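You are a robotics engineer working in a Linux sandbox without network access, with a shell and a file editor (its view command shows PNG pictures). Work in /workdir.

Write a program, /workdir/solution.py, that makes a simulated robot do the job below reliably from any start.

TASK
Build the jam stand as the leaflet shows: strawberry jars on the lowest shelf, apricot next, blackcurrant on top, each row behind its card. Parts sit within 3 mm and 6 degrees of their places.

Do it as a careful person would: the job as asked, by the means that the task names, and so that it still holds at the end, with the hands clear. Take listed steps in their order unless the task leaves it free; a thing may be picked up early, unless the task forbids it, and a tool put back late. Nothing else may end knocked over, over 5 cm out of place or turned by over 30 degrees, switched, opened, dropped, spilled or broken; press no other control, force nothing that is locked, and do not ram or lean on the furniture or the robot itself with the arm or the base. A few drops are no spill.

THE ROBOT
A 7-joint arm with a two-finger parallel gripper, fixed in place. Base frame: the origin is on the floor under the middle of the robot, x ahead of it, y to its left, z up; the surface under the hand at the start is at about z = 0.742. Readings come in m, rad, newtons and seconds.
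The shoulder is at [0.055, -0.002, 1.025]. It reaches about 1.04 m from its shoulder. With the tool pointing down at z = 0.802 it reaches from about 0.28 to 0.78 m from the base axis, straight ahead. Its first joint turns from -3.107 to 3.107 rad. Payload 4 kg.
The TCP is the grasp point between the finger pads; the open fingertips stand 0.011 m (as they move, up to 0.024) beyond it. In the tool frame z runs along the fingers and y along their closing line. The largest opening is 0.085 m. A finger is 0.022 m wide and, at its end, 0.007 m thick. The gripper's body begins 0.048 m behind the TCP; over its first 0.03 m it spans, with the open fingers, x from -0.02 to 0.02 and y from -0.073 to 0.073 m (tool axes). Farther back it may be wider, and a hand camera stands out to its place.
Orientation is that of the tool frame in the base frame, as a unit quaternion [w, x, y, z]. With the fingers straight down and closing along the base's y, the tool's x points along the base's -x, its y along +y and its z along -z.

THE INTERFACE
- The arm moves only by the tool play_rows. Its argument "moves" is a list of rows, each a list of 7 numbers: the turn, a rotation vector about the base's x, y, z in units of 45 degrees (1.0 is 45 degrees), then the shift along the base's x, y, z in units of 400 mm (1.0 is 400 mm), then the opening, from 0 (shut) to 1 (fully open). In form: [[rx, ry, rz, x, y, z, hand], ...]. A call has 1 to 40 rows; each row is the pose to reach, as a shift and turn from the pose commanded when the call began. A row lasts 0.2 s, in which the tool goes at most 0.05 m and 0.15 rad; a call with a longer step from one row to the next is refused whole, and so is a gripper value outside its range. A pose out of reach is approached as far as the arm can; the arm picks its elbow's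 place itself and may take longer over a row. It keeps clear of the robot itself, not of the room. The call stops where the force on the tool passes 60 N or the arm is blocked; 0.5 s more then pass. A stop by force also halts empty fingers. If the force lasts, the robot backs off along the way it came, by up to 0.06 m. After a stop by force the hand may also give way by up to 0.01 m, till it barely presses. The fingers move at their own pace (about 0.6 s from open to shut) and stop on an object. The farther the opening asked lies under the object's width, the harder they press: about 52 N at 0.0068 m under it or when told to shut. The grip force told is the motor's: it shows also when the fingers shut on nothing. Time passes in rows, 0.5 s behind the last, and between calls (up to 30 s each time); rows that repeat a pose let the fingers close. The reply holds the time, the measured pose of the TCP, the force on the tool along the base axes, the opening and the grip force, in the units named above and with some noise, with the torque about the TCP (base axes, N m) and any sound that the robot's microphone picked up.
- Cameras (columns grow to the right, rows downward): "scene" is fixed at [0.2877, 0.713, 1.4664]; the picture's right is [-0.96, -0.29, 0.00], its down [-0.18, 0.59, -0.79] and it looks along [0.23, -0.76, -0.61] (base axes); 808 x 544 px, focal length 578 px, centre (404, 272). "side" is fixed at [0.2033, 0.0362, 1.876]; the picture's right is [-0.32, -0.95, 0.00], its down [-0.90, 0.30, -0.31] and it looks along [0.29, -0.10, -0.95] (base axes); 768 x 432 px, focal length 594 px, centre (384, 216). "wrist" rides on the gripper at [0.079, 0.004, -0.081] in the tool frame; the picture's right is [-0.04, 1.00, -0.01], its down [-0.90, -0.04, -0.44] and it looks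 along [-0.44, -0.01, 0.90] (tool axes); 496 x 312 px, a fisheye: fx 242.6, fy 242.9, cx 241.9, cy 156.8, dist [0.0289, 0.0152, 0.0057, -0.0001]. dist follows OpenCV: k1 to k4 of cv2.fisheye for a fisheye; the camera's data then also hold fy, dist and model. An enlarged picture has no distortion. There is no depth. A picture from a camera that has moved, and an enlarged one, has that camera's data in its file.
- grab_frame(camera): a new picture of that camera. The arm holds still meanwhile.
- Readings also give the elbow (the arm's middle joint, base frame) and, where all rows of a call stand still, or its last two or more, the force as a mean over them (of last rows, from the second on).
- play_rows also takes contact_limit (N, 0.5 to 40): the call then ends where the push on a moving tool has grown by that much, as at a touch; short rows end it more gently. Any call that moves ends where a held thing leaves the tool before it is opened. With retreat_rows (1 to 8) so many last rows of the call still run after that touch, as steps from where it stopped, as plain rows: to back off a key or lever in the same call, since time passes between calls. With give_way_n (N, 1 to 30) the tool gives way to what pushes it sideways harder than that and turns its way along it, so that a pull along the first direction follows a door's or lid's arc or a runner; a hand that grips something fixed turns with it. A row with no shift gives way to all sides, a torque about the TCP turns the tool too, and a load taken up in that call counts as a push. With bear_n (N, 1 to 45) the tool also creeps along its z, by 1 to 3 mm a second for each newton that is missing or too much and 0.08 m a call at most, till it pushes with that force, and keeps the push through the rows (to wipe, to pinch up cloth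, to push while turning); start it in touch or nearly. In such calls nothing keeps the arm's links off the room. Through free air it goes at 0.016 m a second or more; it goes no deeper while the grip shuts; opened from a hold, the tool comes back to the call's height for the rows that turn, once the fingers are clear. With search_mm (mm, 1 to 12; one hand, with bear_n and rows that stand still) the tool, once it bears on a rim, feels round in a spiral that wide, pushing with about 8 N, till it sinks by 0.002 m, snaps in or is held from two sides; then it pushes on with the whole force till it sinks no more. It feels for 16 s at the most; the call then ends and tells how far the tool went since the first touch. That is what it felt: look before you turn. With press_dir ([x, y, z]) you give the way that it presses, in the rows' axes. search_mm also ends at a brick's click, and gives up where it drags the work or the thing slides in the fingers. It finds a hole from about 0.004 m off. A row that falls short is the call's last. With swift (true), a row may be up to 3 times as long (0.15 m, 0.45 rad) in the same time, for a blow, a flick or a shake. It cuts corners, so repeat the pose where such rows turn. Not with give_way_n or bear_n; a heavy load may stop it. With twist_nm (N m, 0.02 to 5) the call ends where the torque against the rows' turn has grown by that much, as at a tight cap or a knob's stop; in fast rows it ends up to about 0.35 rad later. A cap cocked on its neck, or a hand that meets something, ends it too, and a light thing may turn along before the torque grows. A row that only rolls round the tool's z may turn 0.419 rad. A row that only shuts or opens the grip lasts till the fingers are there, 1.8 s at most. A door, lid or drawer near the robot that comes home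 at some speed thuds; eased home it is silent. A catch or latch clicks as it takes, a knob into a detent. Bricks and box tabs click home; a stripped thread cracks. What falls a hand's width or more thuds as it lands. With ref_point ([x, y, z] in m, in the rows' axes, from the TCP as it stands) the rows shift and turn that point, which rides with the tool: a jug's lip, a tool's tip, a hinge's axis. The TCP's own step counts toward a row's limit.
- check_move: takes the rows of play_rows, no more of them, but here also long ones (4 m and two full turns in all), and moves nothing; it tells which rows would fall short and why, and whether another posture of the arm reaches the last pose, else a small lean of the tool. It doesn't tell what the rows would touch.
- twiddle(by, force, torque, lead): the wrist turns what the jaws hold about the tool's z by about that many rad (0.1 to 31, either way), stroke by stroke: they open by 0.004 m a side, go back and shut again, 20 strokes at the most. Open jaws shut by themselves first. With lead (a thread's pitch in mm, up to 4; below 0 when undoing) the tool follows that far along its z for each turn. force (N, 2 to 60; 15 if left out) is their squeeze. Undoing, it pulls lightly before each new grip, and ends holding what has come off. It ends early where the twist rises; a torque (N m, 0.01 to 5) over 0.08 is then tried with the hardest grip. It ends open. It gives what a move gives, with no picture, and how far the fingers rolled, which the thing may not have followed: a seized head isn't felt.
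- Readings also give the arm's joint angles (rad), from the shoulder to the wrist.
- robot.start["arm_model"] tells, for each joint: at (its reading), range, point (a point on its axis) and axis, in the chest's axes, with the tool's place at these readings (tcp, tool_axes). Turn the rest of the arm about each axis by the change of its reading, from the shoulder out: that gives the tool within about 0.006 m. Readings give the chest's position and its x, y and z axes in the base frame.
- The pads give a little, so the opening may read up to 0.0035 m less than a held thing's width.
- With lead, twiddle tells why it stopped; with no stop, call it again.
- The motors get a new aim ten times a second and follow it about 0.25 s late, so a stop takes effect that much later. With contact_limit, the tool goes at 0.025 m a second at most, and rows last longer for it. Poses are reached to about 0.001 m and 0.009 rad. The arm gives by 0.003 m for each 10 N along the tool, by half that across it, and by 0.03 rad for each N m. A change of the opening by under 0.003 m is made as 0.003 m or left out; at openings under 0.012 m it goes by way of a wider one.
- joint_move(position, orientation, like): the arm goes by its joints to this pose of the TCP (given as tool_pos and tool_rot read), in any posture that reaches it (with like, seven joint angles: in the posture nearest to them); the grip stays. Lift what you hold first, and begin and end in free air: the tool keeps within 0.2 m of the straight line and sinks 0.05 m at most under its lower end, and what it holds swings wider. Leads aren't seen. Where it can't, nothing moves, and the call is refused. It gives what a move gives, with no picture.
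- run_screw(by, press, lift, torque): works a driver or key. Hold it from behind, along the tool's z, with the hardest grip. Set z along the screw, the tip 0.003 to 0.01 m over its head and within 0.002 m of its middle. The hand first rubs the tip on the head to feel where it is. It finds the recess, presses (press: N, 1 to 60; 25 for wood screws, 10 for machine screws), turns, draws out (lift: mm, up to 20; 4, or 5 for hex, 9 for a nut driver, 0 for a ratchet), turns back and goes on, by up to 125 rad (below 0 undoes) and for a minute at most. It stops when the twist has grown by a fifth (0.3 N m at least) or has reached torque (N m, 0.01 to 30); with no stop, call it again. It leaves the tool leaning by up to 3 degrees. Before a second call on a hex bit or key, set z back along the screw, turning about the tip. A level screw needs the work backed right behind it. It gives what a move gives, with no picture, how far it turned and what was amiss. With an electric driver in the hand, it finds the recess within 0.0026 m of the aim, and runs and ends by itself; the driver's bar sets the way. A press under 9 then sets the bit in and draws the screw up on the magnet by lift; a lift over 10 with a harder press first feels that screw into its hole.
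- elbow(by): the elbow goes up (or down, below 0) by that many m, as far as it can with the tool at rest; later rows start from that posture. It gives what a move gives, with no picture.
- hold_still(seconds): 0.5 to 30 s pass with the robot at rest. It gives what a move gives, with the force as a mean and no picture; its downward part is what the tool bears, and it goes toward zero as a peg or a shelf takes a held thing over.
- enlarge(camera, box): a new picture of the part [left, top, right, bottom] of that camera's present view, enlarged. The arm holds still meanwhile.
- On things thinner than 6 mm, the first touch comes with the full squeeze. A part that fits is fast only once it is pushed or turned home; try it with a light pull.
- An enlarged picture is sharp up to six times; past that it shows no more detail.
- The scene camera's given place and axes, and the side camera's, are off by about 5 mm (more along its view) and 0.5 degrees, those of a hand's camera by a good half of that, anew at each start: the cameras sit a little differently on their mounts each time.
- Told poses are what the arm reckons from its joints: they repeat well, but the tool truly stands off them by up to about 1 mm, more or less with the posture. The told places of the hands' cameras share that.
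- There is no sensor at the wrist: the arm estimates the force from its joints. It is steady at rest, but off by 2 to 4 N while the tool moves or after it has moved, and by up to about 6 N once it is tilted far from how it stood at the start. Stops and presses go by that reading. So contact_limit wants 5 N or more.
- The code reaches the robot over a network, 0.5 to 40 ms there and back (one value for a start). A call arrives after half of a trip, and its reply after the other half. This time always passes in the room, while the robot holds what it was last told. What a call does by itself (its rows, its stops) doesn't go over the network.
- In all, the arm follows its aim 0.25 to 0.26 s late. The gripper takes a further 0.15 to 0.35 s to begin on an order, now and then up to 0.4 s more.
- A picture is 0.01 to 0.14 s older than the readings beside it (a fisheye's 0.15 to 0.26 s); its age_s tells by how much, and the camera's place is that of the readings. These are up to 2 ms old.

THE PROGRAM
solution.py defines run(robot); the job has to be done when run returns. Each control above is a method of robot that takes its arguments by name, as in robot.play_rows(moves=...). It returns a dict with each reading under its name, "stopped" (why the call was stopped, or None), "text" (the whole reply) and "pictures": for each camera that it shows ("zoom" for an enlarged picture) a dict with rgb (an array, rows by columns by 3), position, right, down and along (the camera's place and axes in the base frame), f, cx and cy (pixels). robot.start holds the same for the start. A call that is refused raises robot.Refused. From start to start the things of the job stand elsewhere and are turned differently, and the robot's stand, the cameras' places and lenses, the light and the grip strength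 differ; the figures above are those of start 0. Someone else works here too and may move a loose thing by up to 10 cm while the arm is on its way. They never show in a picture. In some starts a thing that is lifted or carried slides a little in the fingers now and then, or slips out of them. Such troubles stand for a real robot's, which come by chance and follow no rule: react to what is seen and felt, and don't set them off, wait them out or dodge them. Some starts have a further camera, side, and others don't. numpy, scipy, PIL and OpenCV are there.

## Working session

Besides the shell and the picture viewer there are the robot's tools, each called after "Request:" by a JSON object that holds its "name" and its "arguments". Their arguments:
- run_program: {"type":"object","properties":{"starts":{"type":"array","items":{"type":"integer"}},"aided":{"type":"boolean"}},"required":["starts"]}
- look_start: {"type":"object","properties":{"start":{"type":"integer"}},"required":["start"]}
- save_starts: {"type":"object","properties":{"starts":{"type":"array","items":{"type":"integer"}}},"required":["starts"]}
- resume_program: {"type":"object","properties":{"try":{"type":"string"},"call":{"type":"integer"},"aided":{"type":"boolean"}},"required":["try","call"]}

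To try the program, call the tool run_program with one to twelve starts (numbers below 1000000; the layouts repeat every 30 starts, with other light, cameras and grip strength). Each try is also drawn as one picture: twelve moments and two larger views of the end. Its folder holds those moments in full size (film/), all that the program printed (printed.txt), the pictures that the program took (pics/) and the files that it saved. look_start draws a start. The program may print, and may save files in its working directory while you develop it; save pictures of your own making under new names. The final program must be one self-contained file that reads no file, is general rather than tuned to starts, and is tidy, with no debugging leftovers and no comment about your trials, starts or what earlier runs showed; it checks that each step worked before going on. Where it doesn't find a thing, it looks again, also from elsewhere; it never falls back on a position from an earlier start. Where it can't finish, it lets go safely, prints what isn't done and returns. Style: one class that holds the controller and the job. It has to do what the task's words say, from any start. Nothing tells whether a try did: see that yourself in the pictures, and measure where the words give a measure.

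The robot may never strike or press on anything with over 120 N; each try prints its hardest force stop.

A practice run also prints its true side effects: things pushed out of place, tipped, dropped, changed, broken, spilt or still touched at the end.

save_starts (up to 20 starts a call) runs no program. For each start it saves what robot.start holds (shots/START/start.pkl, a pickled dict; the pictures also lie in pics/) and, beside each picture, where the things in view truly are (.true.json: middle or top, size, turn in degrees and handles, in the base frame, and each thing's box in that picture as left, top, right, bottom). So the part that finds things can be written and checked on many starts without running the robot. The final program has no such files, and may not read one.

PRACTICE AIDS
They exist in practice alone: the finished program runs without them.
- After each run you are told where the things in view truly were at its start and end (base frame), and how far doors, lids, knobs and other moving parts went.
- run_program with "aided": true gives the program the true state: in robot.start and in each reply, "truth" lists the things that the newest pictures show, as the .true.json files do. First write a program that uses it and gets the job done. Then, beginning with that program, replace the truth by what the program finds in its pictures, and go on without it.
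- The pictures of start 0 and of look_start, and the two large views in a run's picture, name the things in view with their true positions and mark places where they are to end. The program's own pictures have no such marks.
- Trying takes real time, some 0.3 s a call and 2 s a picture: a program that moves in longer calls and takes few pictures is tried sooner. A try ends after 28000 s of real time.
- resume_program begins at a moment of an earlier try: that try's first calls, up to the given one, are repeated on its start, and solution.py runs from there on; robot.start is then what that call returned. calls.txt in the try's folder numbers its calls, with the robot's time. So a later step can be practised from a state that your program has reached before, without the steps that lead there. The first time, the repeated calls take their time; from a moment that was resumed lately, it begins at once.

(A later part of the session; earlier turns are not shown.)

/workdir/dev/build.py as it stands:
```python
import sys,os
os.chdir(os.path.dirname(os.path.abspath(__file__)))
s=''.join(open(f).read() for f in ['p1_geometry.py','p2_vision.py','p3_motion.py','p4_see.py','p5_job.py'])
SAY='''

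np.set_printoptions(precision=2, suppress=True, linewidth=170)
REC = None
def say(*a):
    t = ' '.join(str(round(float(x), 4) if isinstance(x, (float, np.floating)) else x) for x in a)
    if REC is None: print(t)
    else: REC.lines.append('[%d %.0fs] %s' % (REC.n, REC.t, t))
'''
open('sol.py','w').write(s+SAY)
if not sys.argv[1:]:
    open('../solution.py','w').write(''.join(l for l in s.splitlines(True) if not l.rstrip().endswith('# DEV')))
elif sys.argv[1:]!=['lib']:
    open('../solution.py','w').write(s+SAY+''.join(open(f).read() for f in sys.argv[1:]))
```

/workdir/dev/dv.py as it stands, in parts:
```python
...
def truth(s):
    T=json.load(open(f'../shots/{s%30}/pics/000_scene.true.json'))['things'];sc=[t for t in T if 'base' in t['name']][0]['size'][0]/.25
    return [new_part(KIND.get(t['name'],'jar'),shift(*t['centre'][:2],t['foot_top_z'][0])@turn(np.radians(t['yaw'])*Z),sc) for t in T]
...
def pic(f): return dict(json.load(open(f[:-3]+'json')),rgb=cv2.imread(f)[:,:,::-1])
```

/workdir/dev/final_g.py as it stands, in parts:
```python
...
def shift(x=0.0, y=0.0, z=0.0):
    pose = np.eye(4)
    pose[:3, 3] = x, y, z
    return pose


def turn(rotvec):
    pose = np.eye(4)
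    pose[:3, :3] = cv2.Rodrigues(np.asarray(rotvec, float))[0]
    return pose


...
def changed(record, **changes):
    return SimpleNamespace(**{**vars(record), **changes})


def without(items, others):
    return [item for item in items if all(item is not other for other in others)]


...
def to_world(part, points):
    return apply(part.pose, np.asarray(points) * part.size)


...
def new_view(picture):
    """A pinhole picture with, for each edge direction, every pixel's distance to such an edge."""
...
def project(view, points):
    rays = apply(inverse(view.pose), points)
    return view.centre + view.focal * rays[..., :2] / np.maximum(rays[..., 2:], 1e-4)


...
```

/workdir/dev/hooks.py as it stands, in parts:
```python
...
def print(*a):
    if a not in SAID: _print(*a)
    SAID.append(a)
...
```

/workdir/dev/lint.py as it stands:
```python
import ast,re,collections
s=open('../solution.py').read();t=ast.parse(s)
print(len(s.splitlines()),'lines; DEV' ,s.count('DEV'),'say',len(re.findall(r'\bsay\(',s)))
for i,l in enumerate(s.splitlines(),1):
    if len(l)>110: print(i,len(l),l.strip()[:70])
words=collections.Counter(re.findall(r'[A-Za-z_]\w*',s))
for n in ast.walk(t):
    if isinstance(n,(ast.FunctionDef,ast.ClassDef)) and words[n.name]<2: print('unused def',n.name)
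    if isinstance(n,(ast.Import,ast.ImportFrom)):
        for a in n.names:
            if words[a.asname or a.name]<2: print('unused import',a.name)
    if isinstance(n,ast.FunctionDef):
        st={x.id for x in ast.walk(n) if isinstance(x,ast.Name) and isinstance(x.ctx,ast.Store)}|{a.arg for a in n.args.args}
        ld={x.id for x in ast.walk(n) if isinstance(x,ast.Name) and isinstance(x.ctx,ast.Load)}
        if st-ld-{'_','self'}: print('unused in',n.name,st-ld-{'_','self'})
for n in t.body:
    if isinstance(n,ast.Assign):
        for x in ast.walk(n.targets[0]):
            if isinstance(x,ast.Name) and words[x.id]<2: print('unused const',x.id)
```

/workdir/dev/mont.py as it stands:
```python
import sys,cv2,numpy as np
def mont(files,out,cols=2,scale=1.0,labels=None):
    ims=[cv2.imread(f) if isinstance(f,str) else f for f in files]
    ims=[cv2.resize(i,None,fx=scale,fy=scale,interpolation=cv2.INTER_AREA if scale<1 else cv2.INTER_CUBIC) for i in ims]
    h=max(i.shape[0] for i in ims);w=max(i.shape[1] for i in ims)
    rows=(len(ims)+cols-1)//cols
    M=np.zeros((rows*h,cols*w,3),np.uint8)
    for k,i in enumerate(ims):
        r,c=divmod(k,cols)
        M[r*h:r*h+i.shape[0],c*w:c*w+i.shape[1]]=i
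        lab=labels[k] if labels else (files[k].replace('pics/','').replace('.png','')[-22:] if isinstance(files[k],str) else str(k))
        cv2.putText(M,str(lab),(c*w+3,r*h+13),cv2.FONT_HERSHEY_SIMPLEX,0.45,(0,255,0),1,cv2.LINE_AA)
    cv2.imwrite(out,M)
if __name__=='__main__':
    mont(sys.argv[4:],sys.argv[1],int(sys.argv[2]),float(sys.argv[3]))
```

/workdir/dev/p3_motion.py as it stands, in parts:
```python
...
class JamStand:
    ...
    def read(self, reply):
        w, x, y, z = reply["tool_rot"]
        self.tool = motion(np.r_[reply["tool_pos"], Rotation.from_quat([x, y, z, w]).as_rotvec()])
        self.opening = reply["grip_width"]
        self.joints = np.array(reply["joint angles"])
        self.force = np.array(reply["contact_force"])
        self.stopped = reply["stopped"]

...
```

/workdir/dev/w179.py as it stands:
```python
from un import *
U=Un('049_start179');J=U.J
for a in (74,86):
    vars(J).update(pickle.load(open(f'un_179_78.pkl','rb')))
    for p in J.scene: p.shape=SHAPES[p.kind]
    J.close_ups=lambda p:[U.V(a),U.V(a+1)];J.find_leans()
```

```bash
cd /workdir/dev; python3 build.py; python3 lint.py; awk 'length>112{print FILENAME": "FNR": "length}' ../solution.py; awk '{if(length>m)m=length}END{print m}' final_f.py; diff final_f.py ../solution.py
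```

```text
1628 lines; DEV 0 say 0
648 113 POST_LEANS = [0.088 * np.r_[0, 0, 0, np.cos(angle), np.sin(angle), 0] 
1132 111 guesses, others = [changed(post, pose=shift(*hole)) for _ in range(2)]
unused def __init__
../solution.py: 648: 113
110
646c646,648
< SLIGHT_CANTS = CANTS[:7]
---
> SLIGHT_CANTS, MODERATE_CANTS = CANTS[:7], CANTS[:15]
> # The rack's holes are so loose that a post may rest at this tilt, in any direction.
> POST_LEANS = [0.088 * np.r_[0, 0, 0, np.cos(angle), np.sin(angle), 0] for angle in np.arange(0, 2 * np.pi, 0.08)]
1120c1122,1137
<                         if upright(part.pose) and distance(rack, part.pose[None, :3, 3]) < 0]
---
>                         if upright(part.pose) and distance(rack, part.pose[None, :3, 3]) < MM]
> 
>     def find_leans(self):
>         """Sees from two sides whether the posts in the rack stand straight or lean on their holes' rims."""
>         rack, *posts = (part for part in self.racked() if part.kind in ("rack", "post"))
>         if not (posts and self.locate(self.racked(), views := self.close_ups(posts[0]))):
>             return
>         for post in posts:
>             hole = min((to_world(rack, np.array(at) * MM) for _, at in IN_RACK),
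>                        key=lambda place: np.linalg.norm(place - post.pose[:3, 3]))
>             guesses, others = [changed(post, pose=shift(*hole)) for _ in range(2)], without(self.scene, [post])
>             try_steps(guesses[1:], views, others, shift(*hole + 8 * MM * Z), POST_LEANS, 1.2 * MM)
>             for guess in guesses:
>                 refine([guess], views, others, level_frame(guess), [0.7 * MM, 0.7 * MM, 0, 0, 0, 0])
>             straight, leaning = (agreement([guess], views, others) for guess in guesses)
>             post.pose = guesses[int(leaning > max(straight + 0.15, 0.45))].pose
1164c1181,1182
<         for part in without(self.scene, self.stand()):
---
>         untouched = [part for part in self.racked() if part.kind == "post" and not part.attempts]
>         for part in without(self.scene, self.stand() + untouched):
1327c1345
<     def plan(self, part, pose, seats):
---
>     def plan(self, part, pose, seats, cants=SLIGHT_CANTS):
1340c1358
<             picks = self.stances(part, pose, hold, hold.pads, CANTS if may_tip else SLIGHT_CANTS)
---
>             picks = self.stances(part, pose, hold, hold.pads, CANTS if may_tip else cants)
1414a1433,1434
>                 if plan.cost == np.inf and not without([part], self.racked()):
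>                     plan = self.plan(part, part.pose, [seat], MODERATE_CANTS)
1582a1603,1604
>             if self.open_seats()[0].kind == "post":
>                 self.find_leans()
```

```bash
cd /workdir/dev; export OMP_NUM_THREADS=1 OPENBLAS_NUM_THREADS=1
python3 - <<'E'
def sub(f,a,b):
    s=open(f).read(); assert s.count(a)==1,(f,a,s.count(a)); open(f,'w').write(s.replace(a,b))
sub('p3_motion.py','np.sin(angle), 0] for angle in','np.sin(angle), 0]\n              for angle in')
sub('p4_see.py','''            guesses, others = [changed(post, pose=shift(*hole)) for _ in range(2)], without(self.scene, [post])
''','''            guesses = [changed(post, pose=shift(*hole)) for _ in range(2)]
            others = without(self.scene, [post])
''')
E
python3 build.py; python3 lint.py; cp ../solution.py final_g.py; mkdir -p old9; cp p[1-5]_*.py old9/; python3 w179.py
```

```text
1630 lines; DEV 0 say 0
unused def __init__
  locate rack 5 0.76 [-0.055  0.004  1.776]
  lean 0.7351 0.5414 [-12.125  87.046]
  lean 0.8186 0.4259 [22.729 84.897]
  locate rack 5 0.74 [-0.071 -0.051  1.078]
  lean 0.7453 0.5238 [-12.125  87.046]
  lean 0.8216 0.2309 [-10.799 -87.22 ]
```

Request:
{"name": "run_program", "arguments": {"starts": [185,186,187,188,189,190,191,192,193,194,195,209]}}

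```text
start 185: the program ran to its end; ended at 807 s after 483 calls; force stops 0; side effects: none; picture: runs/055_start185/film.png
truly, at the start (base frame, m): jam stand base middle [0.376, 0.415, 0.758], turned 78.0 degrees; stepped side middle [0.209, 0.242, 0.79], turned -124.0 degrees; sign post middle [0.562, 0.355, 0.83], turned -95.0 degrees; stepped side middle [0.326, 0.246, 0.79], turned -112.0 degrees; sign post middle [0.608, 0.341, 0.83], turned -50.0 degrees; jar shelf middle [0.031, 0.41, 0.749], turned -31.0 degrees; flavour card middle [0.655, 0.305, 0.766], turned 164.0 degrees; strawberry jam jar middle [0.388, 0.116, 0.762], turned -26.0 degrees; strawberry jam jar middle [0.642, 0.145, 0.762], turned -21.0 degrees; strawberry jam jar middle [0.471, 0.192, 0.762], turned -43.0 degrees; jar shelf middle [0.068, 0.489, 0.749], turned -31.0 degrees; flavour card middle [0.715, 0.288, 0.766], turned 164.0 degrees; apricot jam jar middle [0.591, 0.204, 0.762], turned -43.0 degrees; apricot jam jar middle [0.485, 0.094, 0.762], turned -68.0 degrees; apricot jam jar middle [0.503, 0.285, 0.762], turned -8.0 degrees; jar shelf middle [0.124, 0.556, 0.749], turned -24.0 degrees
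truly, at the end (base frame, m): jam stand base middle [0.376, 0.416, 0.758], turned 78.0 degrees; stepped side middle [0.404, 0.513, 0.798], turned 78.0 degrees; sign post middle [0.297, 0.502, 0.832], turned -63.0 degrees; stepped side middle [0.362, 0.317, 0.798], turned 78.0 degrees; sign post middle [0.269, 0.369, 0.832], turned -17.0 degrees; jar shelf middle [0.326, 0.427, 0.84], turned 78.0 degrees; flavour card middle [0.462, 0.399, 0.796], turned -102.0 degrees; strawberry jam jar middle [0.447, 0.464, 0.803], turned 3.0 degrees; strawberry jam jar middle [0.422, 0.345, 0.803], turned -33.0 degrees; strawberry jam jar middle [0.435, 0.404, 0.803], turned -30.0 degrees; jar shelf middle [0.383, 0.414, 0.813], turned 78.0 degrees; flavour card middle [0.404, 0.41, 0.824], turned 78.0 degrees; apricot jam jar middle [0.365, 0.357, 0.831], turned -9.0 degrees; apricot jam jar middle [0.378, 0.417, 0.831], turned -24.0 degrees; apricot jam jar middle [0.39, 0.475, 0.831], turned 12.0 degrees; jar shelf middle [0.44, 0.403, 0.786], turned 78.0 degrees
The jam stand is built.

start 186: the program ran to its end; ended at 900 s after 518 calls; force stops 0; side effects: none; picture: runs/055_start186/film.png
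truly, at the start (base frame, m): jam stand base middle [0.423, 0.58, 0.759], turned 78.0 degrees; stepped side middle [0.251, 0.267, 0.791], turned -130.0 degrees; sign post middle [0.565, 0.499, 0.83], turned -116.0 degrees; stepped side middle [0.304, 0.353, 0.791], turned -157.0 degrees; sign post middle [0.6, 0.466, 0.83], turned 12.0 degrees; jar shelf middle [0.054, 0.42, 0.75], turned -25.0 degrees; flavour card middle [0.677, 0.423, 0.767], turned -43.0 degrees; strawberry jam jar middle [0.617, 0.317, 0.763], turned -44.0 degrees; strawberry jam jar middle [0.463, 0.177, 0.763], turned -2.0 degrees; strawberry jam jar middle [0.515, 0.215, 0.763], turned -26.0 degrees; jar shelf middle [0.057, 0.516, 0.75], turned -27.0 degrees; flavour card middle [0.626, 0.413, 0.767], turned -43.0 degrees; apricot jam jar middle [0.369, 0.204, 0.763], turned -17.0 degrees; apricot jam jar middle [0.445, 0.331, 0.763], turned -34.0 degrees; apricot jam jar middle [0.583, 0.199, 0.763], turned -6.0 degrees; jar shelf middle [0.086, 0.602, 0.75], turned -20.0 degrees
truly, at the end (base frame, m): jam stand base middle [0.423, 0.581, 0.759], turned 78.0 degrees; stepped side middle [0.453, 0.676, 0.798], turned 78.0 degrees; sign post middle [0.346, 0.666, 0.833], turned -97.0 degrees; stepped side middle [0.41, 0.483, 0.798], turned 78.0 degrees; sign post middle [0.317, 0.535, 0.833], turned 120.0 degrees; jar shelf middle [0.376, 0.592, 0.84], turned 77.0 degrees; flavour card middle [0.509, 0.563, 0.797], turned 78.0 degrees; strawberry jam jar middle [0.483, 0.568, 0.804], turned -28.0 degrees; strawberry jam jar middle [0.47, 0.51, 0.804], turned 91.0 degrees; strawberry jam jar middle [0.496, 0.627, 0.804], turned 10.0 degrees; jar shelf middle [0.432, 0.58, 0.813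], turned 77.0 degrees; flavour card middle [0.453, 0.576, 0.824], turned -103.0 degrees; apricot jam jar middle [0.427, 0.581, 0.831], turned -2.0 degrees; apricot jam jar middle [0.439, 0.639, 0.831], turned 75.0 degrees; apricot jam jar middle [0.414, 0.523, 0.831], turned 41.0 degrees; jar shelf middle [0.488, 0.567, 0.787], turned 78.0 degrees
Looking again: the shelf is not in the hand as it should be.
The jam stand is built.

start 187: the program ran to its end; ended at 913 s after 530 calls; force stops 0; side effects: none; picture: runs/055_start187/film.png
truly, at the start (base frame, m): jam stand base middle [0.52, 0.025, 0.76], turned -78.0 degrees; stepped side middle [0.319, 0.073, 0.791], turned -177.0 degrees; sign post middle [0.72, -0.212, 0.829], turned -40.0 degrees; stepped side middle [0.369, -0.002, 0.791], turned 175.0 degrees; sign post middle [0.68, -0.237, 0.829], turned 4.0 degrees; jar shelf middle [0.327, 0.31, 0.751], turned -90.0 degrees; flavour card middle [0.624, -0.247, 0.768], turned -148.0 degrees; strawberry jam jar middle [0.375, -0.255, 0.763], turned -46.0 degrees; strawberry jam jar middle [0.455, -0.275, 0.763], turned -89.0 degrees; strawberry jam jar middle [0.507, -0.346, 0.763], turned -94.0 degrees; jar shelf middle [0.45, 0.303, 0.751], turned -87.0 degrees; flavour card middle [0.62, -0.298, 0.768], turned 32.0 degrees; apricot jam jar middle [0.302, -0.257, 0.763], turned 118.0 degrees; apricot jam jar middle [0.311, -0.129, 0.763], turned -145.0 degrees; apricot jam jar middle [0.298, -0.059, 0.763], turned -53.0 degrees; jar shelf middle [0.565, 0.285, 0.751], turned -108.0 degrees
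truly, at the end (base frame, m): jam stand base middle [0.52, 0.025, 0.76], turned -78.0 degrees; stepped side middle [0.532, -0.07, 0.798], turned -78.0 degrees; sign post middle [0.622, -0.02, 0.832], turned -13.0 degrees; stepped side middle [0.493, 0.119, 0.798], turned -78.0 degrees; sign post middle [0.596, 0.108, 0.832], turned 16.0 degrees; jar shelf middle [0.568, 0.035, 0.839], turned -78.0 degrees; flavour card middle [0.437, 0.009, 0.797], turned -78.0 degrees; strawberry jam jar middle [0.475, -0.041, 0.804], turned -4.0 degrees; strawberry jam jar middle [0.451, 0.072, 0.804], turned -45.0 degrees; strawberry jam jar middle [0.463, 0.015, 0.804], turned -56.0 degrees; jar shelf middle [0.458, 0.013, 0.787], turned -78.0 degrees; flavour card middle [0.492, 0.021, 0.823], turned 101.0 degrees; apricot jam jar middle [0.518, 0.027, 0.83], turned 174.0 degrees; apricot jam jar middle [0.505, 0.083, 0.83], turned -114.0 degrees; apricot jam jar middle [0.529, -0.03, 0.83], turned -38.0 degrees; jar shelf middle [0.513, 0.025, 0.813], turned -79.0 degrees
Looking again: the shelf is no longer where it was.
The jam stand is built.

start 188: the program ran to its end; ended at 814 s after 492 calls; force stops 0; side effects: none; picture: runs/055_start188/film.png
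truly, at the start (base frame, m): jam stand base middle [0.587, -0.182, 0.746], turned -4.0 degrees; stepped side middle [0.316, -0.075, 0.779], turned 179.0 degrees; sign post middle [0.562, -0.355, 0.82], turned -180.0 degrees; stepped side middle [0.372, -0.127, 0.779], turned 169.0 degrees; sign post middle [0.563, -0.405, 0.82], turned -41.0 degrees; jar shelf middle [0.382, 0.155, 0.737], turned 80.0 degrees; flavour card middle [0.542, -0.526, 0.755], turned 91.0 degrees; strawberry jam jar middle [0.316, -0.344, 0.75], turned -114.0 degrees; strawberry jam jar middle [0.32, -0.461, 0.75], turned -62.0 degrees; strawberry jam jar middle [0.451, -0.392, 0.75], turned -102.0 degrees; jar shelf middle [0.479, 0.174, 0.737], turned -96.0 degrees; flavour card middle [0.585, -0.494, 0.755], turned 91.0 degrees; apricot jam jar middle [0.261, -0.425, 0.75], turned 47.0 degrees; apricot jam jar middle [0.407, -0.301, 0.75], turned -104.0 degrees; apricot jam jar middle [0.272, -0.23, 0.75], turned -116.0 degrees; jar shelf middle [0.561, 0.188, 0.737], turned -92.0 degrees
truly, at the end (base frame, m): jam stand base middle [0.587, -0.182, 0.746], turned -4.0 degrees; stepped side middle [0.484, -0.183, 0.787], turned -4.0 degrees; sign post middle [0.525, -0.08, 0.823], turned -156.0 degrees; stepped side middle [0.689, -0.198, 0.787], turned -4.0 degrees; sign post middle [0.664, -0.09, 0.823], turned -15.0 degrees; jar shelf middle [0.587, -0.191, 0.803], turned -4.0 degrees; flavour card middle [0.58, -0.272, 0.786], turned -4.0 degrees; strawberry jam jar middle [0.521, -0.241, 0.793], turned -89.0 degrees; strawberry jam jar middle [0.644, -0.249, 0.793], turned -22.0 degrees; strawberry jam jar middle [0.582, -0.245, 0.793], turned -81.0 degrees; jar shelf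 middle [0.582, -0.25, 0.775], turned -4.0 degrees; flavour card middle [0.585, -0.213, 0.814], turned 176.0 degrees; apricot jam jar middle [0.526, -0.181, 0.821], turned 57.0 degrees; apricot jam jar middle [0.587, -0.185, 0.821], turned -90.0 degrees; apricot jam jar middle [0.649, -0.189, 0.821], turned -40.0 degrees; jar shelf middle [0.591, -0.131, 0.831], turned -4.0 degrees
The jam stand is built.

start 189: the program ran to its end; ended at 1505 s after 899 calls; force stops 0; side effects: none; picture: runs/055_start189/film.png
truly, at the start (base frame, m): jam stand base middle [0.375, 0.468, 0.753], turned -33.0 degrees; stepped side middle [0.201, 0.286, 0.786], turned -135.0 degrees; sign post middle [0.598, 0.356, 0.828], turned -5.0 degrees; stepped side middle [0.258, 0.332, 0.786], turned -127.0 degrees; sign post middle [0.62, 0.31, 0.828], turned 171.0 degrees; jar shelf middle [0.064, 0.469, 0.743], turned -46.0 degrees; flavour card middle [0.679, 0.238, 0.762], turned -65.0 degrees; strawberry jam jar middle [0.308, 0.209, 0.757], turned 123.0 degrees; strawberry jam jar middle [0.452, 0.188, 0.757], turned -45.0 degrees; strawberry jam jar middle [0.476, 0.268, 0.757], turned -61.0 degrees; jar shelf middle [0.112, 0.569, 0.743], turned -48.0 degrees; flavour card middle [0.624, 0.248, 0.762], turned 115.0 degrees; apricot jam jar middle [0.485, 0.037, 0.757], turned -15.0 degrees; apricot jam jar middle [0.405, 0.231, 0.757], turned -70.0 degrees; apricot jam jar middle [0.553, 0.082, 0.757], turned -15.0 degrees; jar shelf middle [0.158, 0.661, 0.743], turned -44.0 degrees
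truly, at the end (base frame, m): jam stand base middle [0.375, 0.468, 0.753], turned -33.0 degrees; stepped side middle [0.283, 0.518, 0.795], turned -33.0 degrees; sign post middle [0.37, 0.59, 0.831], turned -25.0 degrees; stepped side middle [0.458, 0.403, 0.795], turned -33.0 degrees; sign post middle [0.489, 0.513, 0.831], turned -162.0 degrees; jar shelf middle [0.37, 0.461, 0.811], turned -33.0 degrees; flavour card middle [0.325, 0.39, 0.793], turned -33.0 degrees; strawberry jam jar middle [0.394, 0.38, 0.8], turned 133.0 degrees; strawberry jam jar middle [0.288, 0.449, 0.8], turned 10.0 degrees; strawberry jam jar middle [0.339, 0.415, 0.8], turned -88.0 degrees; jar shelf middle [0.337, 0.41, 0.782], turned -33.0 degrees; flavour card middle [0.357, 0.442, 0.822], turned 147.0 degrees; apricot jam jar middle [0.426, 0.431, 0.829], turned 42.0 degrees; apricot jam jar middle [0.373, 0.465, 0.829], turned -49.0 degrees; apricot jam jar middle [0.32, 0.5, 0.829], turned 37.0 degrees; jar shelf middle [0.404, 0.512, 0.839], turned -33.0 degrees
Looking again: the shelf did not go into its place.
Looking again: the shelf did not go into its place.
Looking again: the shelf did not go into its place.
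The jam stand is built.

start 190: the program ran to its end; ended at 913 s after 532 calls; force stops 0; side effects: none; picture: runs/055_start190/film.png
truly, at the start (base frame, m): jam stand base middle [0.636, 0.057, 0.757], turned -166.0 degrees; stepped side middle [0.308, 0.005, 0.792], turned -168.0 degrees; sign post middle [0.603, -0.144, 0.834], turned -90.0 degrees; stepped side middle [0.37, -0.022, 0.792], turned 172.0 degrees; sign post middle [0.623, -0.192, 0.834], turned 121.0 degrees; jar shelf middle [0.256, 0.278, 0.748], turned 101.0 degrees; flavour card middle [0.65, -0.318, 0.766], turned 113.0 degrees; strawberry jam jar middle [0.386, -0.331, 0.761], turned -90.0 degrees; strawberry jam jar middle [0.555, -0.327, 0.761], turned -167.0 degrees; strawberry jam jar middle [0.534, -0.254, 0.761], turned -66.0 degrees; jar shelf middle [0.356, 0.29, 0.748], turned -89.0 degrees; flavour card middle [0.68, -0.269, 0.766], turned 113.0 degrees; apricot jam jar middle [0.457, -0.335, 0.761], turned -82.0 degrees; apricot jam jar middle [0.525, -0.167, 0.761], turned -114.0 degrees; apricot jam jar middle [0.359, -0.158, 0.761], turned 109.0 degrees; jar shelf middle [0.457, 0.325, 0.748], turned -76.0 degrees
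truly, at the end (base frame, m): jam stand base middle [0.636, 0.057, 0.757], turned -166.0 degrees; stepped side middle [0.739, 0.09, 0.8], turned -166.0 degrees; sign post middle [0.731, -0.025, 0.837], turned -75.0 degrees; stepped side middle [0.53, 0.039, 0.8], turned -166.0 degrees; sign post middle [0.589, -0.06, 0.837], turned 136.0 degrees; jar shelf middle [0.635, 0.064, 0.817], turned -167.0 degrees; flavour card middle [0.614, 0.149, 0.799], turned 13.0 degrees; strawberry jam jar middle [0.684, 0.136, 0.806], turned -24.0 degrees; strawberry jam jar middle [0.622, 0.12, 0.806], turned -114.0 degrees; strawberry jam jar middle [0.558, 0.106, 0.806], turned -51.0 degrees; jar shelf middle [0.62, 0.126, 0.787], turned -166.0 degrees; flavour card middle [0.63, 0.087, 0.828], turned 14.0 degrees; apricot jam jar middle [0.637, 0.058, 0.835], turned -31.0 degrees; apricot jam jar middle [0.701, 0.073, 0.835], turned -62.0 degrees; apricot jam jar middle [0.574, 0.044, 0.835], turned 149.0 degrees; jar shelf middle [0.648, 0.003, 0.846], turned -166.0 degrees
The jam stand is built.

start 191: the program ran to its end; ended at 806 s after 480 calls; force stops 0; side effects: none; picture: runs/055_start191/film.png
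truly, at the start (base frame, m): jam stand base middle [0.501, -0.12, 0.76], turned -88.0 degrees; stepped side middle [0.303, -0.119, 0.796], turned 180.0 degrees; sign post middle [0.632, -0.296, 0.84], turned -5.0 degrees; stepped side middle [0.352, -0.12, 0.796], turned 178.0 degrees; sign post middle [0.616, -0.348, 0.84], turned -27.0 degrees; jar shelf middle [0.301, 0.149, 0.75], turned -86.0 degrees; flavour card middle [0.553, -0.466, 0.769], turned 72.0 degrees; strawberry jam jar middle [0.484, -0.32, 0.764], turned -93.0 degrees; strawberry jam jar middle [0.413, -0.298, 0.764], turned -84.0 degrees; strawberry jam jar middle [0.297, -0.355, 0.764], turned -47.0 degrees; jar shelf middle [0.402, 0.179, 0.75], turned -88.0 degrees; flavour card middle [0.609, -0.447, 0.769], turned 72.0 degrees; apricot jam jar middle [0.39, -0.371, 0.764], turned -64.0 degrees; apricot jam jar middle [0.499, -0.443, 0.764], turned -122.0 degrees; apricot jam jar middle [0.413, -0.457, 0.764], turned -55.0 degrees; jar shelf middle [0.485, 0.178, 0.75], turned -87.0 degrees
truly, at the end (base frame, m): jam stand base middle [0.501, -0.119, 0.76], turned -88.0 degrees; stepped side middle [0.497, -0.231, 0.804], turned -88.0 degrees; sign post middle [0.605, -0.04, 0.843], turned -33.0 degrees; stepped side middle [0.49, -0.008, 0.804], turned -88.0 degrees; sign post middle [0.61, -0.192, 0.843], turned -9.0 degrees; jar shelf middle [0.429, -0.121, 0.791], turned -88.0 degrees; flavour card middle [0.404, -0.122, 0.803], turned 92.0 degrees; strawberry jam jar middle [0.433, -0.054, 0.811], turned -27.0 degrees; strawberry jam jar middle [0.436, -0.188, 0.811], turned 2.0 degrees; strawberry jam jar middle [0.436, -0.121, 0.811], turned -81.0 degrees; jar shelf middle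 [0.558, -0.118, 0.852], turned -88.0 degrees; flavour card middle [0.469, -0.121, 0.833], turned 92.0 degrees; apricot jam jar middle [0.499, -0.12, 0.841], turned -37.0 degrees; apricot jam jar middle [0.501, -0.187, 0.841], turned -86.0 degrees; apricot jam jar middle [0.497, -0.052, 0.841], turned -16.0 degrees; jar shelf middle [0.493, -0.12, 0.821], turned -88.0 degrees
The jam stand is built.

start 192: the program ran to its end; ended at 847 s after 492 calls; force stops 0; side effects: none; picture: runs/055_start192/film.png
truly, at the start (base frame, m): jam stand base middle [0.366, 0.396, 0.748], turned 47.0 degrees; stepped side middle [0.211, 0.25, 0.784], turned -134.0 degrees; sign post middle [0.542, 0.316, 0.828], turned -13.0 degrees; stepped side middle [0.253, 0.306, 0.784], turned -132.0 degrees; sign post middle [0.589, 0.289, 0.828], turned -56.0 degrees; jar shelf middle [0.055, 0.457, 0.739], turned 142.0 degrees; flavour card middle [0.629, 0.238, 0.758], turned 149.0 degrees; strawberry jam jar middle [0.483, 0.26, 0.753], turned -109.0 degrees; strawberry jam jar middle [0.538, 0.083, 0.753], turned 76.0 degrees; strawberry jam jar middle [0.493, 0.144, 0.753], turned -86.0 degrees; jar shelf middle [0.081, 0.543, 0.739], turned -42.0 degrees; flavour card middle [0.683, 0.261, 0.758], turned -30.0 degrees; apricot jam jar middle [0.539, 0.198, 0.753], turned -28.0 degrees; apricot jam jar middle [0.484, 0.032, 0.753], turned -52.0 degrees; apricot jam jar middle [0.589, 0.141, 0.753], turned -37.0 degrees; jar shelf middle [0.101, 0.633, 0.739], turned -40.0 degrees
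truly, at the end (base frame, m): jam stand base middle [0.366, 0.397, 0.748], turned 47.0 degrees; stepped side middle [0.447, 0.473, 0.792], turned 47.0 degrees; sign post middle [0.238, 0.412, 0.831], turned 20.0 degrees; stepped side middle [0.297, 0.31, 0.792], turned 48.0 degrees; sign post middle [0.339, 0.523, 0.831], turned -23.0 degrees; jar shelf middle [0.42, 0.348, 0.779], turned 48.0 degrees; flavour card middle [0.438, 0.332, 0.791], turned -132.0 degrees; strawberry jam jar middle [0.46, 0.401, 0.799], turned -66.0 degrees; strawberry jam jar middle [0.416, 0.352, 0.799], turned 111.0 degrees; strawberry jam jar middle [0.371, 0.303, 0.799], turned -62.0 degrees; jar shelf middle [0.372, 0.392, 0.809], turned 47.0 degrees; flavour card middle [0.39, 0.375, 0.821], turned -133.0 degrees; apricot jam jar middle [0.413, 0.445, 0.829], turned -18.0 degrees; apricot jam jar middle [0.323, 0.348, 0.829], turned -1.0 degrees; apricot jam jar middle [0.368, 0.396, 0.829], turned 1.0 degrees; jar shelf middle [0.325, 0.434, 0.839], turned 47.0 degrees
The jam stand is built.

start 193: the program ran to its end; ended at 821 s after 495 calls; force stops 0; side effects: none; picture: runs/055_start193/film.png
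truly, at the start (base frame, m): jam stand base middle [0.535, -0.073, 0.751], turned 82.0 degrees; stepped side middle [0.3, -0.026, 0.782], turned 160.0 degrees; sign post middle [0.648, -0.236, 0.821], turned 132.0 degrees; stepped side middle [0.368, -0.024, 0.782], turned 137.0 degrees; sign post middle [0.655, -0.282, 0.821], turned 13.0 degrees; jar shelf middle [0.374, 0.286, 0.743], turned -96.0 degrees; flavour card middle [0.654, -0.398, 0.76], turned 100.0 degrees; strawberry jam jar middle [0.366, -0.21, 0.755], turned -119.0 degrees; strawberry jam jar middle [0.349, -0.38, 0.755], turned -75.0 degrees; strawberry jam jar middle [0.446, -0.314, 0.755], turned -94.0 degrees; jar shelf middle [0.456, 0.283, 0.743], turned -99.0 degrees; flavour card middle [0.69, -0.361, 0.76], turned 100.0 degrees; apricot jam jar middle [0.272, -0.306, 0.755], turned -88.0 degrees; apricot jam jar middle [0.456, -0.251, 0.755], turned -117.0 degrees; apricot jam jar middle [0.42, -0.39, 0.755], turned -87.0 degrees; jar shelf middle [0.569, 0.223, 0.743], turned -91.0 degrees
truly, at the end (base frame, m): jam stand base middle [0.535, -0.073, 0.751], turned 82.0 degrees; stepped side middle [0.557, 0.021, 0.79], turned 82.0 degrees; sign post middle [0.435, -0.124, 0.823], turned 78.0 degrees; stepped side middle [0.529, -0.17, 0.79], turned 82.0 degrees; sign post middle [0.454, 0.006, 0.823], turned 49.0 degrees; jar shelf middle [0.488, -0.066, 0.831], turned 82.0 degrees; flavour card middle [0.62, -0.086, 0.789], turned 82.0 degrees; strawberry jam jar middle [0.602, -0.025, 0.795], turned -96.0 degrees; strawberry jam jar middle [0.594, -0.082, 0.795], turned -26.0 degrees; strawberry jam jar middle [0.586, -0.14, 0.795], turned -57.0 degrees; jar shelf middle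 [0.544, -0.074, 0.805], turned 82.0 degrees; flavour card middle [0.565, -0.077, 0.815], turned 82.0 degrees; apricot jam jar middle [0.548, -0.015, 0.821], turned -22.0 degrees; apricot jam jar middle [0.529, -0.131, 0.821], turned -65.0 degrees; apricot jam jar middle [0.539, -0.073, 0.821], turned -48.0 degrees; jar shelf middle [0.599, -0.083, 0.778], turned 82.0 degrees
The jam stand is built.

start 194: the program ran to its end; ended at 1603 s after 829 calls; force stops 0; side effects: none; picture: runs/055_start194/film.png
truly, at the start (base frame, m): jam stand base middle [0.403, 0.504, 0.755], turned 69.0 degrees; stepped side middle [0.279, 0.248, 0.786], turned -119.0 degrees; sign post middle [0.661, 0.515, 0.825], turned 72.0 degrees; stepped side middle [0.265, 0.359, 0.786], turned -117.0 degrees; sign post middle [0.674, 0.469, 0.825], turned -130.0 degrees; jar shelf middle [0.044, 0.418, 0.746], turned -34.0 degrees; flavour card middle [0.685, 0.353, 0.763], turned 106.0 degrees; strawberry jam jar middle [0.477, 0.294, 0.759], turned 67.0 degrees; strawberry jam jar middle [0.429, 0.193, 0.759], turned 10.0 degrees; strawberry jam jar middle [0.598, 0.277, 0.759], turned 68.0 degrees; jar shelf middle [0.098, 0.523, 0.746], turned -13.0 degrees; flavour card middle [0.668, 0.412, 0.763], turned 106.0 degrees; apricot jam jar middle [0.538, 0.199, 0.759], turned -13.0 degrees; apricot jam jar middle [0.598, 0.086, 0.759], turned -34.0 degrees; apricot jam jar middle [0.673, 0.136, 0.759], turned -48.0 degrees; jar shelf middle [0.115, 0.613, 0.746], turned -21.0 degrees
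truly, at the end (base frame, m): jam stand base middle [0.403, 0.504, 0.755], turned 69.0 degrees; stepped side middle [0.445, 0.592, 0.794], turned 69.0 degrees; sign post middle [0.341, 0.599, 0.828], turned 173.0 degrees; stepped side middle [0.374, 0.411, 0.794], turned 69.0 degrees; sign post middle [0.292, 0.476, 0.828], turned -30.0 degrees; jar shelf middle [0.409, 0.502, 0.809], turned 68.0 degrees; flavour card middle [0.481, 0.473, 0.793], turned -112.0 degrees; strawberry jam jar middle [0.478, 0.537, 0.799], turned 88.0 degrees; strawberry jam jar middle [0.436, 0.427, 0.799], turned 35.0 degrees; strawberry jam jar middle [0.457, 0.483, 0.799], turned 93.0 degrees; jar shelf middle [0.462, 0.481, 0.782], turned 69.0 degrees; flavour card middle [0.429, 0.495, 0.819], turned -111.0 degrees; apricot jam jar middle [0.426, 0.559, 0.826], turned 23.0 degrees; apricot jam jar middle [0.383, 0.449, 0.826], turned 17.0 degrees; apricot jam jar middle [0.405, 0.504, 0.826], turned -10.0 degrees; jar shelf middle [0.357, 0.523, 0.835], turned 69.0 degrees
Looking again: the card is not in the hand as it should be.
Looking again: the card is not in the hand as it should be.
Looking again: the card does not sit right.
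Looking again: the card does not sit right.
Looking again: the card is not in the hand as it should be.
Looking again: the card does not sit right.
The jam stand is built.

start 195: the program ran to its end; ended at 820 s after 492 calls; force stops 0; side effects: none; picture: runs/055_start195/film.png
truly, at the start (base frame, m): jam stand base middle [0.476, 0.285, 0.759], turned -51.0 degrees; stepped side middle [0.28, 0.143, 0.794], turned -145.0 degrees; sign post middle [0.634, 0.19, 0.836], turned 84.0 degrees; stepped side middle [0.336, 0.15, 0.794], turned -153.0 degrees; sign post middle [0.659, 0.144, 0.836], turned 44.0 degrees; jar shelf middle [0.156, 0.4, 0.75], turned -54.0 degrees; flavour card middle [0.698, 0.022, 0.769], turned 118.0 degrees; strawberry jam jar middle [0.476, 0.049, 0.763], turned -96.0 degrees; strawberry jam jar middle [0.652, -0.043, 0.763], turned -68.0 degrees; strawberry jam jar middle [0.567, -0.066, 0.763], turned -54.0 degrees; jar shelf middle [0.226, 0.488, 0.75], turned -46.0 degrees; flavour card middle [0.666, 0.081, 0.769], turned 118.0 degrees; apricot jam jar middle [0.448, -0.03, 0.763], turned -33.0 degrees; apricot jam jar middle [0.564, 0.14, 0.763], turned 145.0 degrees; apricot jam jar middle [0.523, 0.002, 0.763], turned -26.0 degrees; jar shelf middle [0.318, 0.538, 0.75], turned -38.0 degrees
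truly, at the end (base frame, m): jam stand base middle [0.476, 0.285, 0.759], turned -51.0 degrees; stepped side middle [0.402, 0.363, 0.802], turned -51.0 degrees; sign post middle [0.509, 0.406, 0.839], turned 48.0 degrees; stepped side middle [0.538, 0.197, 0.802], turned -51.0 degrees; sign post middle [0.601, 0.293, 0.839], turned 69.0 degrees; jar shelf middle [0.519, 0.32, 0.848], turned -51.0 degrees; flavour card middle [0.405, 0.225, 0.801], turned 129.0 degrees; strawberry jam jar middle [0.469, 0.195, 0.808], turned -60.0 degrees; strawberry jam jar middle [0.427, 0.245, 0.808], turned -41.0 degrees; strawberry jam jar middle [0.387, 0.295, 0.808], turned -5.0 degrees; jar shelf middle [0.47, 0.28, 0.818], turned -51.0 degrees; flavour card middle [0.453, 0.264, 0.83], turned 130.0 degrees; apricot jam jar middle [0.475, 0.284, 0.837], turned 8.0 degrees; apricot jam jar middle [0.516, 0.233, 0.837], turned -99.0 degrees; apricot jam jar middle [0.434, 0.334, 0.837], turned 10.0 degrees; jar shelf middle [0.423, 0.24, 0.789], turned -51.0 degrees
The jam stand is built.

start 209: the program ran to its end; ended at 818 s after 484 calls; force stops 0; side effects: none; picture: runs/055_start209/film.png
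truly, at the start (base frame, m): jam stand base middle [0.396, 0.422, 0.752], turned -32.0 degrees; stepped side middle [0.281, 0.23, 0.786], turned -116.0 degrees; sign post middle [0.602, 0.486, 0.828], turned -37.0 degrees; stepped side middle [0.305, 0.27, 0.786], turned -112.0 degrees; sign post middle [0.635, 0.448, 0.828], turned -43.0 degrees; jar shelf middle [0.09, 0.366, 0.743], turned -33.0 degrees; flavour card middle [0.657, 0.389, 0.761], turned -49.0 degrees; strawberry jam jar middle [0.692, 0.213, 0.756], turned -33.0 degrees; strawberry jam jar middle [0.542, 0.332, 0.756], turned -108.0 degrees; strawberry jam jar middle [0.423, 0.202, 0.756], turned -44.0 degrees; jar shelf middle [0.108, 0.492, 0.743], turned -38.0 degrees; flavour card middle [0.701, 0.339, 0.761], turned 131.0 degrees; apricot jam jar middle [0.552, 0.159, 0.756], turned -44.0 degrees; apricot jam jar middle [0.569, 0.106, 0.756], turned -23.0 degrees; apricot jam jar middle [0.62, 0.154, 0.756], turned -12.0 degrees; jar shelf middle [0.146, 0.585, 0.743], turned -40.0 degrees
truly, at the end (base frame, m): jam stand base middle [0.398, 0.426, 0.752], turned -32.0 degrees; stepped side middle [0.305, 0.477, 0.795], turned -32.0 degrees; sign post middle [0.391, 0.55, 0.831], turned 21.0 degrees; stepped side middle [0.483, 0.363, 0.795], turned -32.0 degrees; sign post middle [0.513, 0.473, 0.831], turned -32.0 degrees; jar shelf middle [0.428, 0.473, 0.84], turned -32.0 degrees; flavour card middle [0.35, 0.349, 0.793], turned -33.0 degrees; strawberry jam jar middle [0.311, 0.407, 0.801], turned 10.0 degrees; strawberry jam jar middle [0.419, 0.339, 0.801], turned -27.0 degrees; strawberry jam jar middle [0.364, 0.373, 0.801], turned -26.0 degrees; jar shelf middle [0.394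, 0.421, 0.811], turned -32.0 degrees; flavour card middle [0.382, 0.401, 0.822], turned 148.0 degrees; apricot jam jar middle [0.451, 0.391, 0.829], turned -18.0 degrees; apricot jam jar middle [0.344, 0.46, 0.829], turned 87.0 degrees; apricot jam jar middle [0.397, 0.426, 0.829], turned 21.0 degrees; jar shelf middle [0.362, 0.368, 0.782], turned -32.0 degrees
The jam stand is built.
```

```bash
cd /workdir/dev; export OMP_NUM_THREADS=1 OPENBLAS_NUM_THREADS=1; cmp ../solution.py final_g.py && cmp ../solution.py ../runs/055_start209/solution.py && echo "solution.py = tested file"
cat > m55.py <<'E'
from dv import *
# base, side, post, side, post, shelf, card, 3 jars, shelf, card, 3 jars, shelf : x y z yaw
D={185:"376 416 758 78;404 513 798 78;297 502 832 0;362 317 798 78;269 369 832 0;326 427 840 78;462 399 796 -102;447 464 803 0;422 345 803 0;435 404 803 0;383 414 813 78;404 410 824 78;365 357 831 0;378 417 831 0;390 475 831 0;440 403 786 78",
186:"423 581 759 78;453 676 798 78;346 666 833 0;410 483 798 78;317 535 833 0;376 592 840 77;509 563 797 78;483 568 804 0;470 510 804 0;496 627 804 0;432 580 813 77;453 576 824 -103;427 581 831 0;439 639 831 0;414 523 831 0;488 567 787 78",
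187:"520 25 760 -78;532 -70 798 -78;622 -20 832 0;493 119 798 -78;596 108 832 0;568 35 839 -78;437 9 797 -78;475 -41 804 0;451 72 804 0;463 15 804 0;458 13 787 -78;492 21 823 101;518 27 830 0;505 83 830 0;529 -30 830 0;513 25 813 -79",
188:"587 -182 746 -4;484 -183 787 -4;525 -80 823 0;689 -198 787 -4;664 -90 823 0;587 -191 803 -4;580 -272 786 -4;521 -241 793 0;644 -249 793 0;582 -245 793 0;582 -250 775 -4;585 -213 814 176;526 -181 821 0;587 -185 821 0;649 -189 821 0;591 -131 831 -4",
189:"375 468 753 -33;283 518 795 -33;370 590 831 0;458 403 795 -33;489 513 831 0;370 461 811 -33;325 390 793 -33;394 380 800 0;288 449 800 0;339 415 800 0;337 410 782 -33;357 442 822 147;426 431 829 0;373 465 829 0;320 500 829 0;404 512 839 -33",
190:"636 57 757 -166;739 90 800 -166;731 -25 837 0;530 39 800 -166;589 -60 837 0;635 64 817 -167;614 149 799 13;684 136 806 0;622 120 806 0;558 106 806 0;620 126 787 -166;630 87 828 14;637 58 835 0;701 73 835 0;574 44 835 0;648 3 846 -166",
191:"501 -119 760 -88;497 -231 804 -88;605 -40 843 0;490 -8 804 -88;610 -192 843 0;429 -121 791 -88;404 -122 803 92;433 -54 811 0;436 -188 811 0;436 -121 811 0;558 -118 852 -88;469 -121 833 92;499 -120 841 0;501 -187 841 0;497 -52 841 0;493 -120 821 -88",
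192:"366 397 748 47;447 473 792 47;238 412 831 0;297 310 792 48;339 523 831 0;420 348 779 48;438 332 791 -132;460 401 799 0;416 352 799 0;371 303 799 0;372 392 809 47;390 375 821 -133;413 445 829 0;323 348 829 0;368 396 829 0;325 434 839 47",
193:"535 -73 751 82;557 21 790 82;435 -124 823 0;529 -170 790 82;454 6 823 0;488 -66 831 82;620 -86 789 82;602 -25 795 0;594 -82 795 0;586 -140 795 0;544 -74 805 82;565 -77 815 82;548 -15 821 0;529 -131 821 0;539 -73 821 0;599 -83 778 82",
194:"403 504 755 69;445 592 794 69;341 599 828 0;374 411 794 69;292 476 828 0;409 502 809 68;481 473 793 -112;478 537 799 0;436 427 799 0;457 483 799 0;462 481 782 69;429 495 819 -111;426 559 826 0;383 449 826 0;405 504 826 0;357 523 835 69",
195:"476 285 759 -51;402 363 802 -51;509 406 839 0;538 197 802 -51;601 293 839 0;519 320 848 -51;405 225 801 129;469 195 808 0;427 245 808 0;387 295 808 0;470 280 818 -51;453 264 830 130;475 284 837 0;516 233 837 0;434 334 837 0;423 240 789 -51",
209:"398 426 752 -32;305 477 795 -32;391 550 831 0;483 363 795 -32;513 473 831 0;428 473 840 -32;350 349 793 -33;311 407 801 0;419 339 801 0;364 373 801 0;394 421 811 -32;382 401 822 148;451 391 829 0;344 460 829 0;397 426 829 0;362 368 782 -32"}
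K='side post side post shelf card s s s shelf card a a a shelf'.split()
N={'side':[(x,-8,8+48.5) for x in(-103,103)],'post':[(x,98,93) for x in(-70,70)],'shelf':[(0,60*i-68,45+28*i) for i in range(3)],'card':[(0,60*i-90.5,56+28*i) for i in range(2)],'s':[(x,-62.5,62.8) for x in(-62,0,62)],'a':[(x,-2.5,90.8) for x in(-62,0,62)]}
for s,t in D.items():
    A=np.array([r.split() for r in t.split(';')],float);sc=truth(s)[0].size;R=turn(np.radians(A[0,3])*Z)[:3,:3]
    E=[np.linalg.norm((a[:3]-A[0,:3])@R-(np.array(N[k])-[0,0,16])*sc,axis=1).min() for a,k in zip(A[1:],K)]
    Y_=[abs((a[3]-A[0,3]+90)%180-90) for a,k in zip(A[1:],K) if k in('side','shelf','card')]
    print(s,'worst %.1f mm (%s), %d deg'%(max(E),K[np.argmax(E)],max(Y_)))
ims=[]
for s in D:
    r=f'../runs/055_start{s}';f=sorted(glob.glob(r+'/film/*'))
    im=cv2.imread(r+'/film.png');F=[x for x in f if 'end' not in x]
    if s==185: print([x.split('/')[-1] for x in f])
    v=new_view(pic(r+'/pics/000_scene.png'));im=cv2.imread(F[-1]);c3=to_world(truth(s)[0],[0,.02,.1]);k0=im.shape[1]/v.rgb.shape[1];c=project(v,c3)*k0;k=160/(k0*v.focal*.19/((c3-v.pose[:3,3])@v.pose[:3,2]))
    ims.append(cv2.warpAffine(im,np.array([[k,0,160-k*c[0]],[0,k,160-k*c[1]]]),(320,320),flags=cv2.INTER_CUBIC))
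mont(ims,'a.png',4,1,[str(s) for s in D])
E
python3 m55.py
```

```text
solution.py = tested file
185 worst 2.0 mm (s), 0 deg
186 worst 2.0 mm (shelf), 1 deg
187 worst 2.9 mm (s), 1 deg
188 worst 1.3 mm (s), 0 deg
189 worst 1.5 mm (s), 0 deg
190 worst 3.6 mm (a), 1 deg
191 worst 2.7 mm (s), 0 deg
192 worst 1.8 mm (post), 1 deg
193 worst 2.7 mm (a), 0 deg
194 worst 2.1 mm (card), 1 deg
195 worst 3.1 mm (s), 1 deg
209 worst 2.8 mm (a), 1 deg
['00_0s.png', '01_25s.png', '02_83s.png', '03_124s.png', '04_157s.png', '05_199s.png', '06_250s.png', '07_309s.png', '08_387s.png', '09_533s.png', '10_669s.png', '11_807s.png']
```

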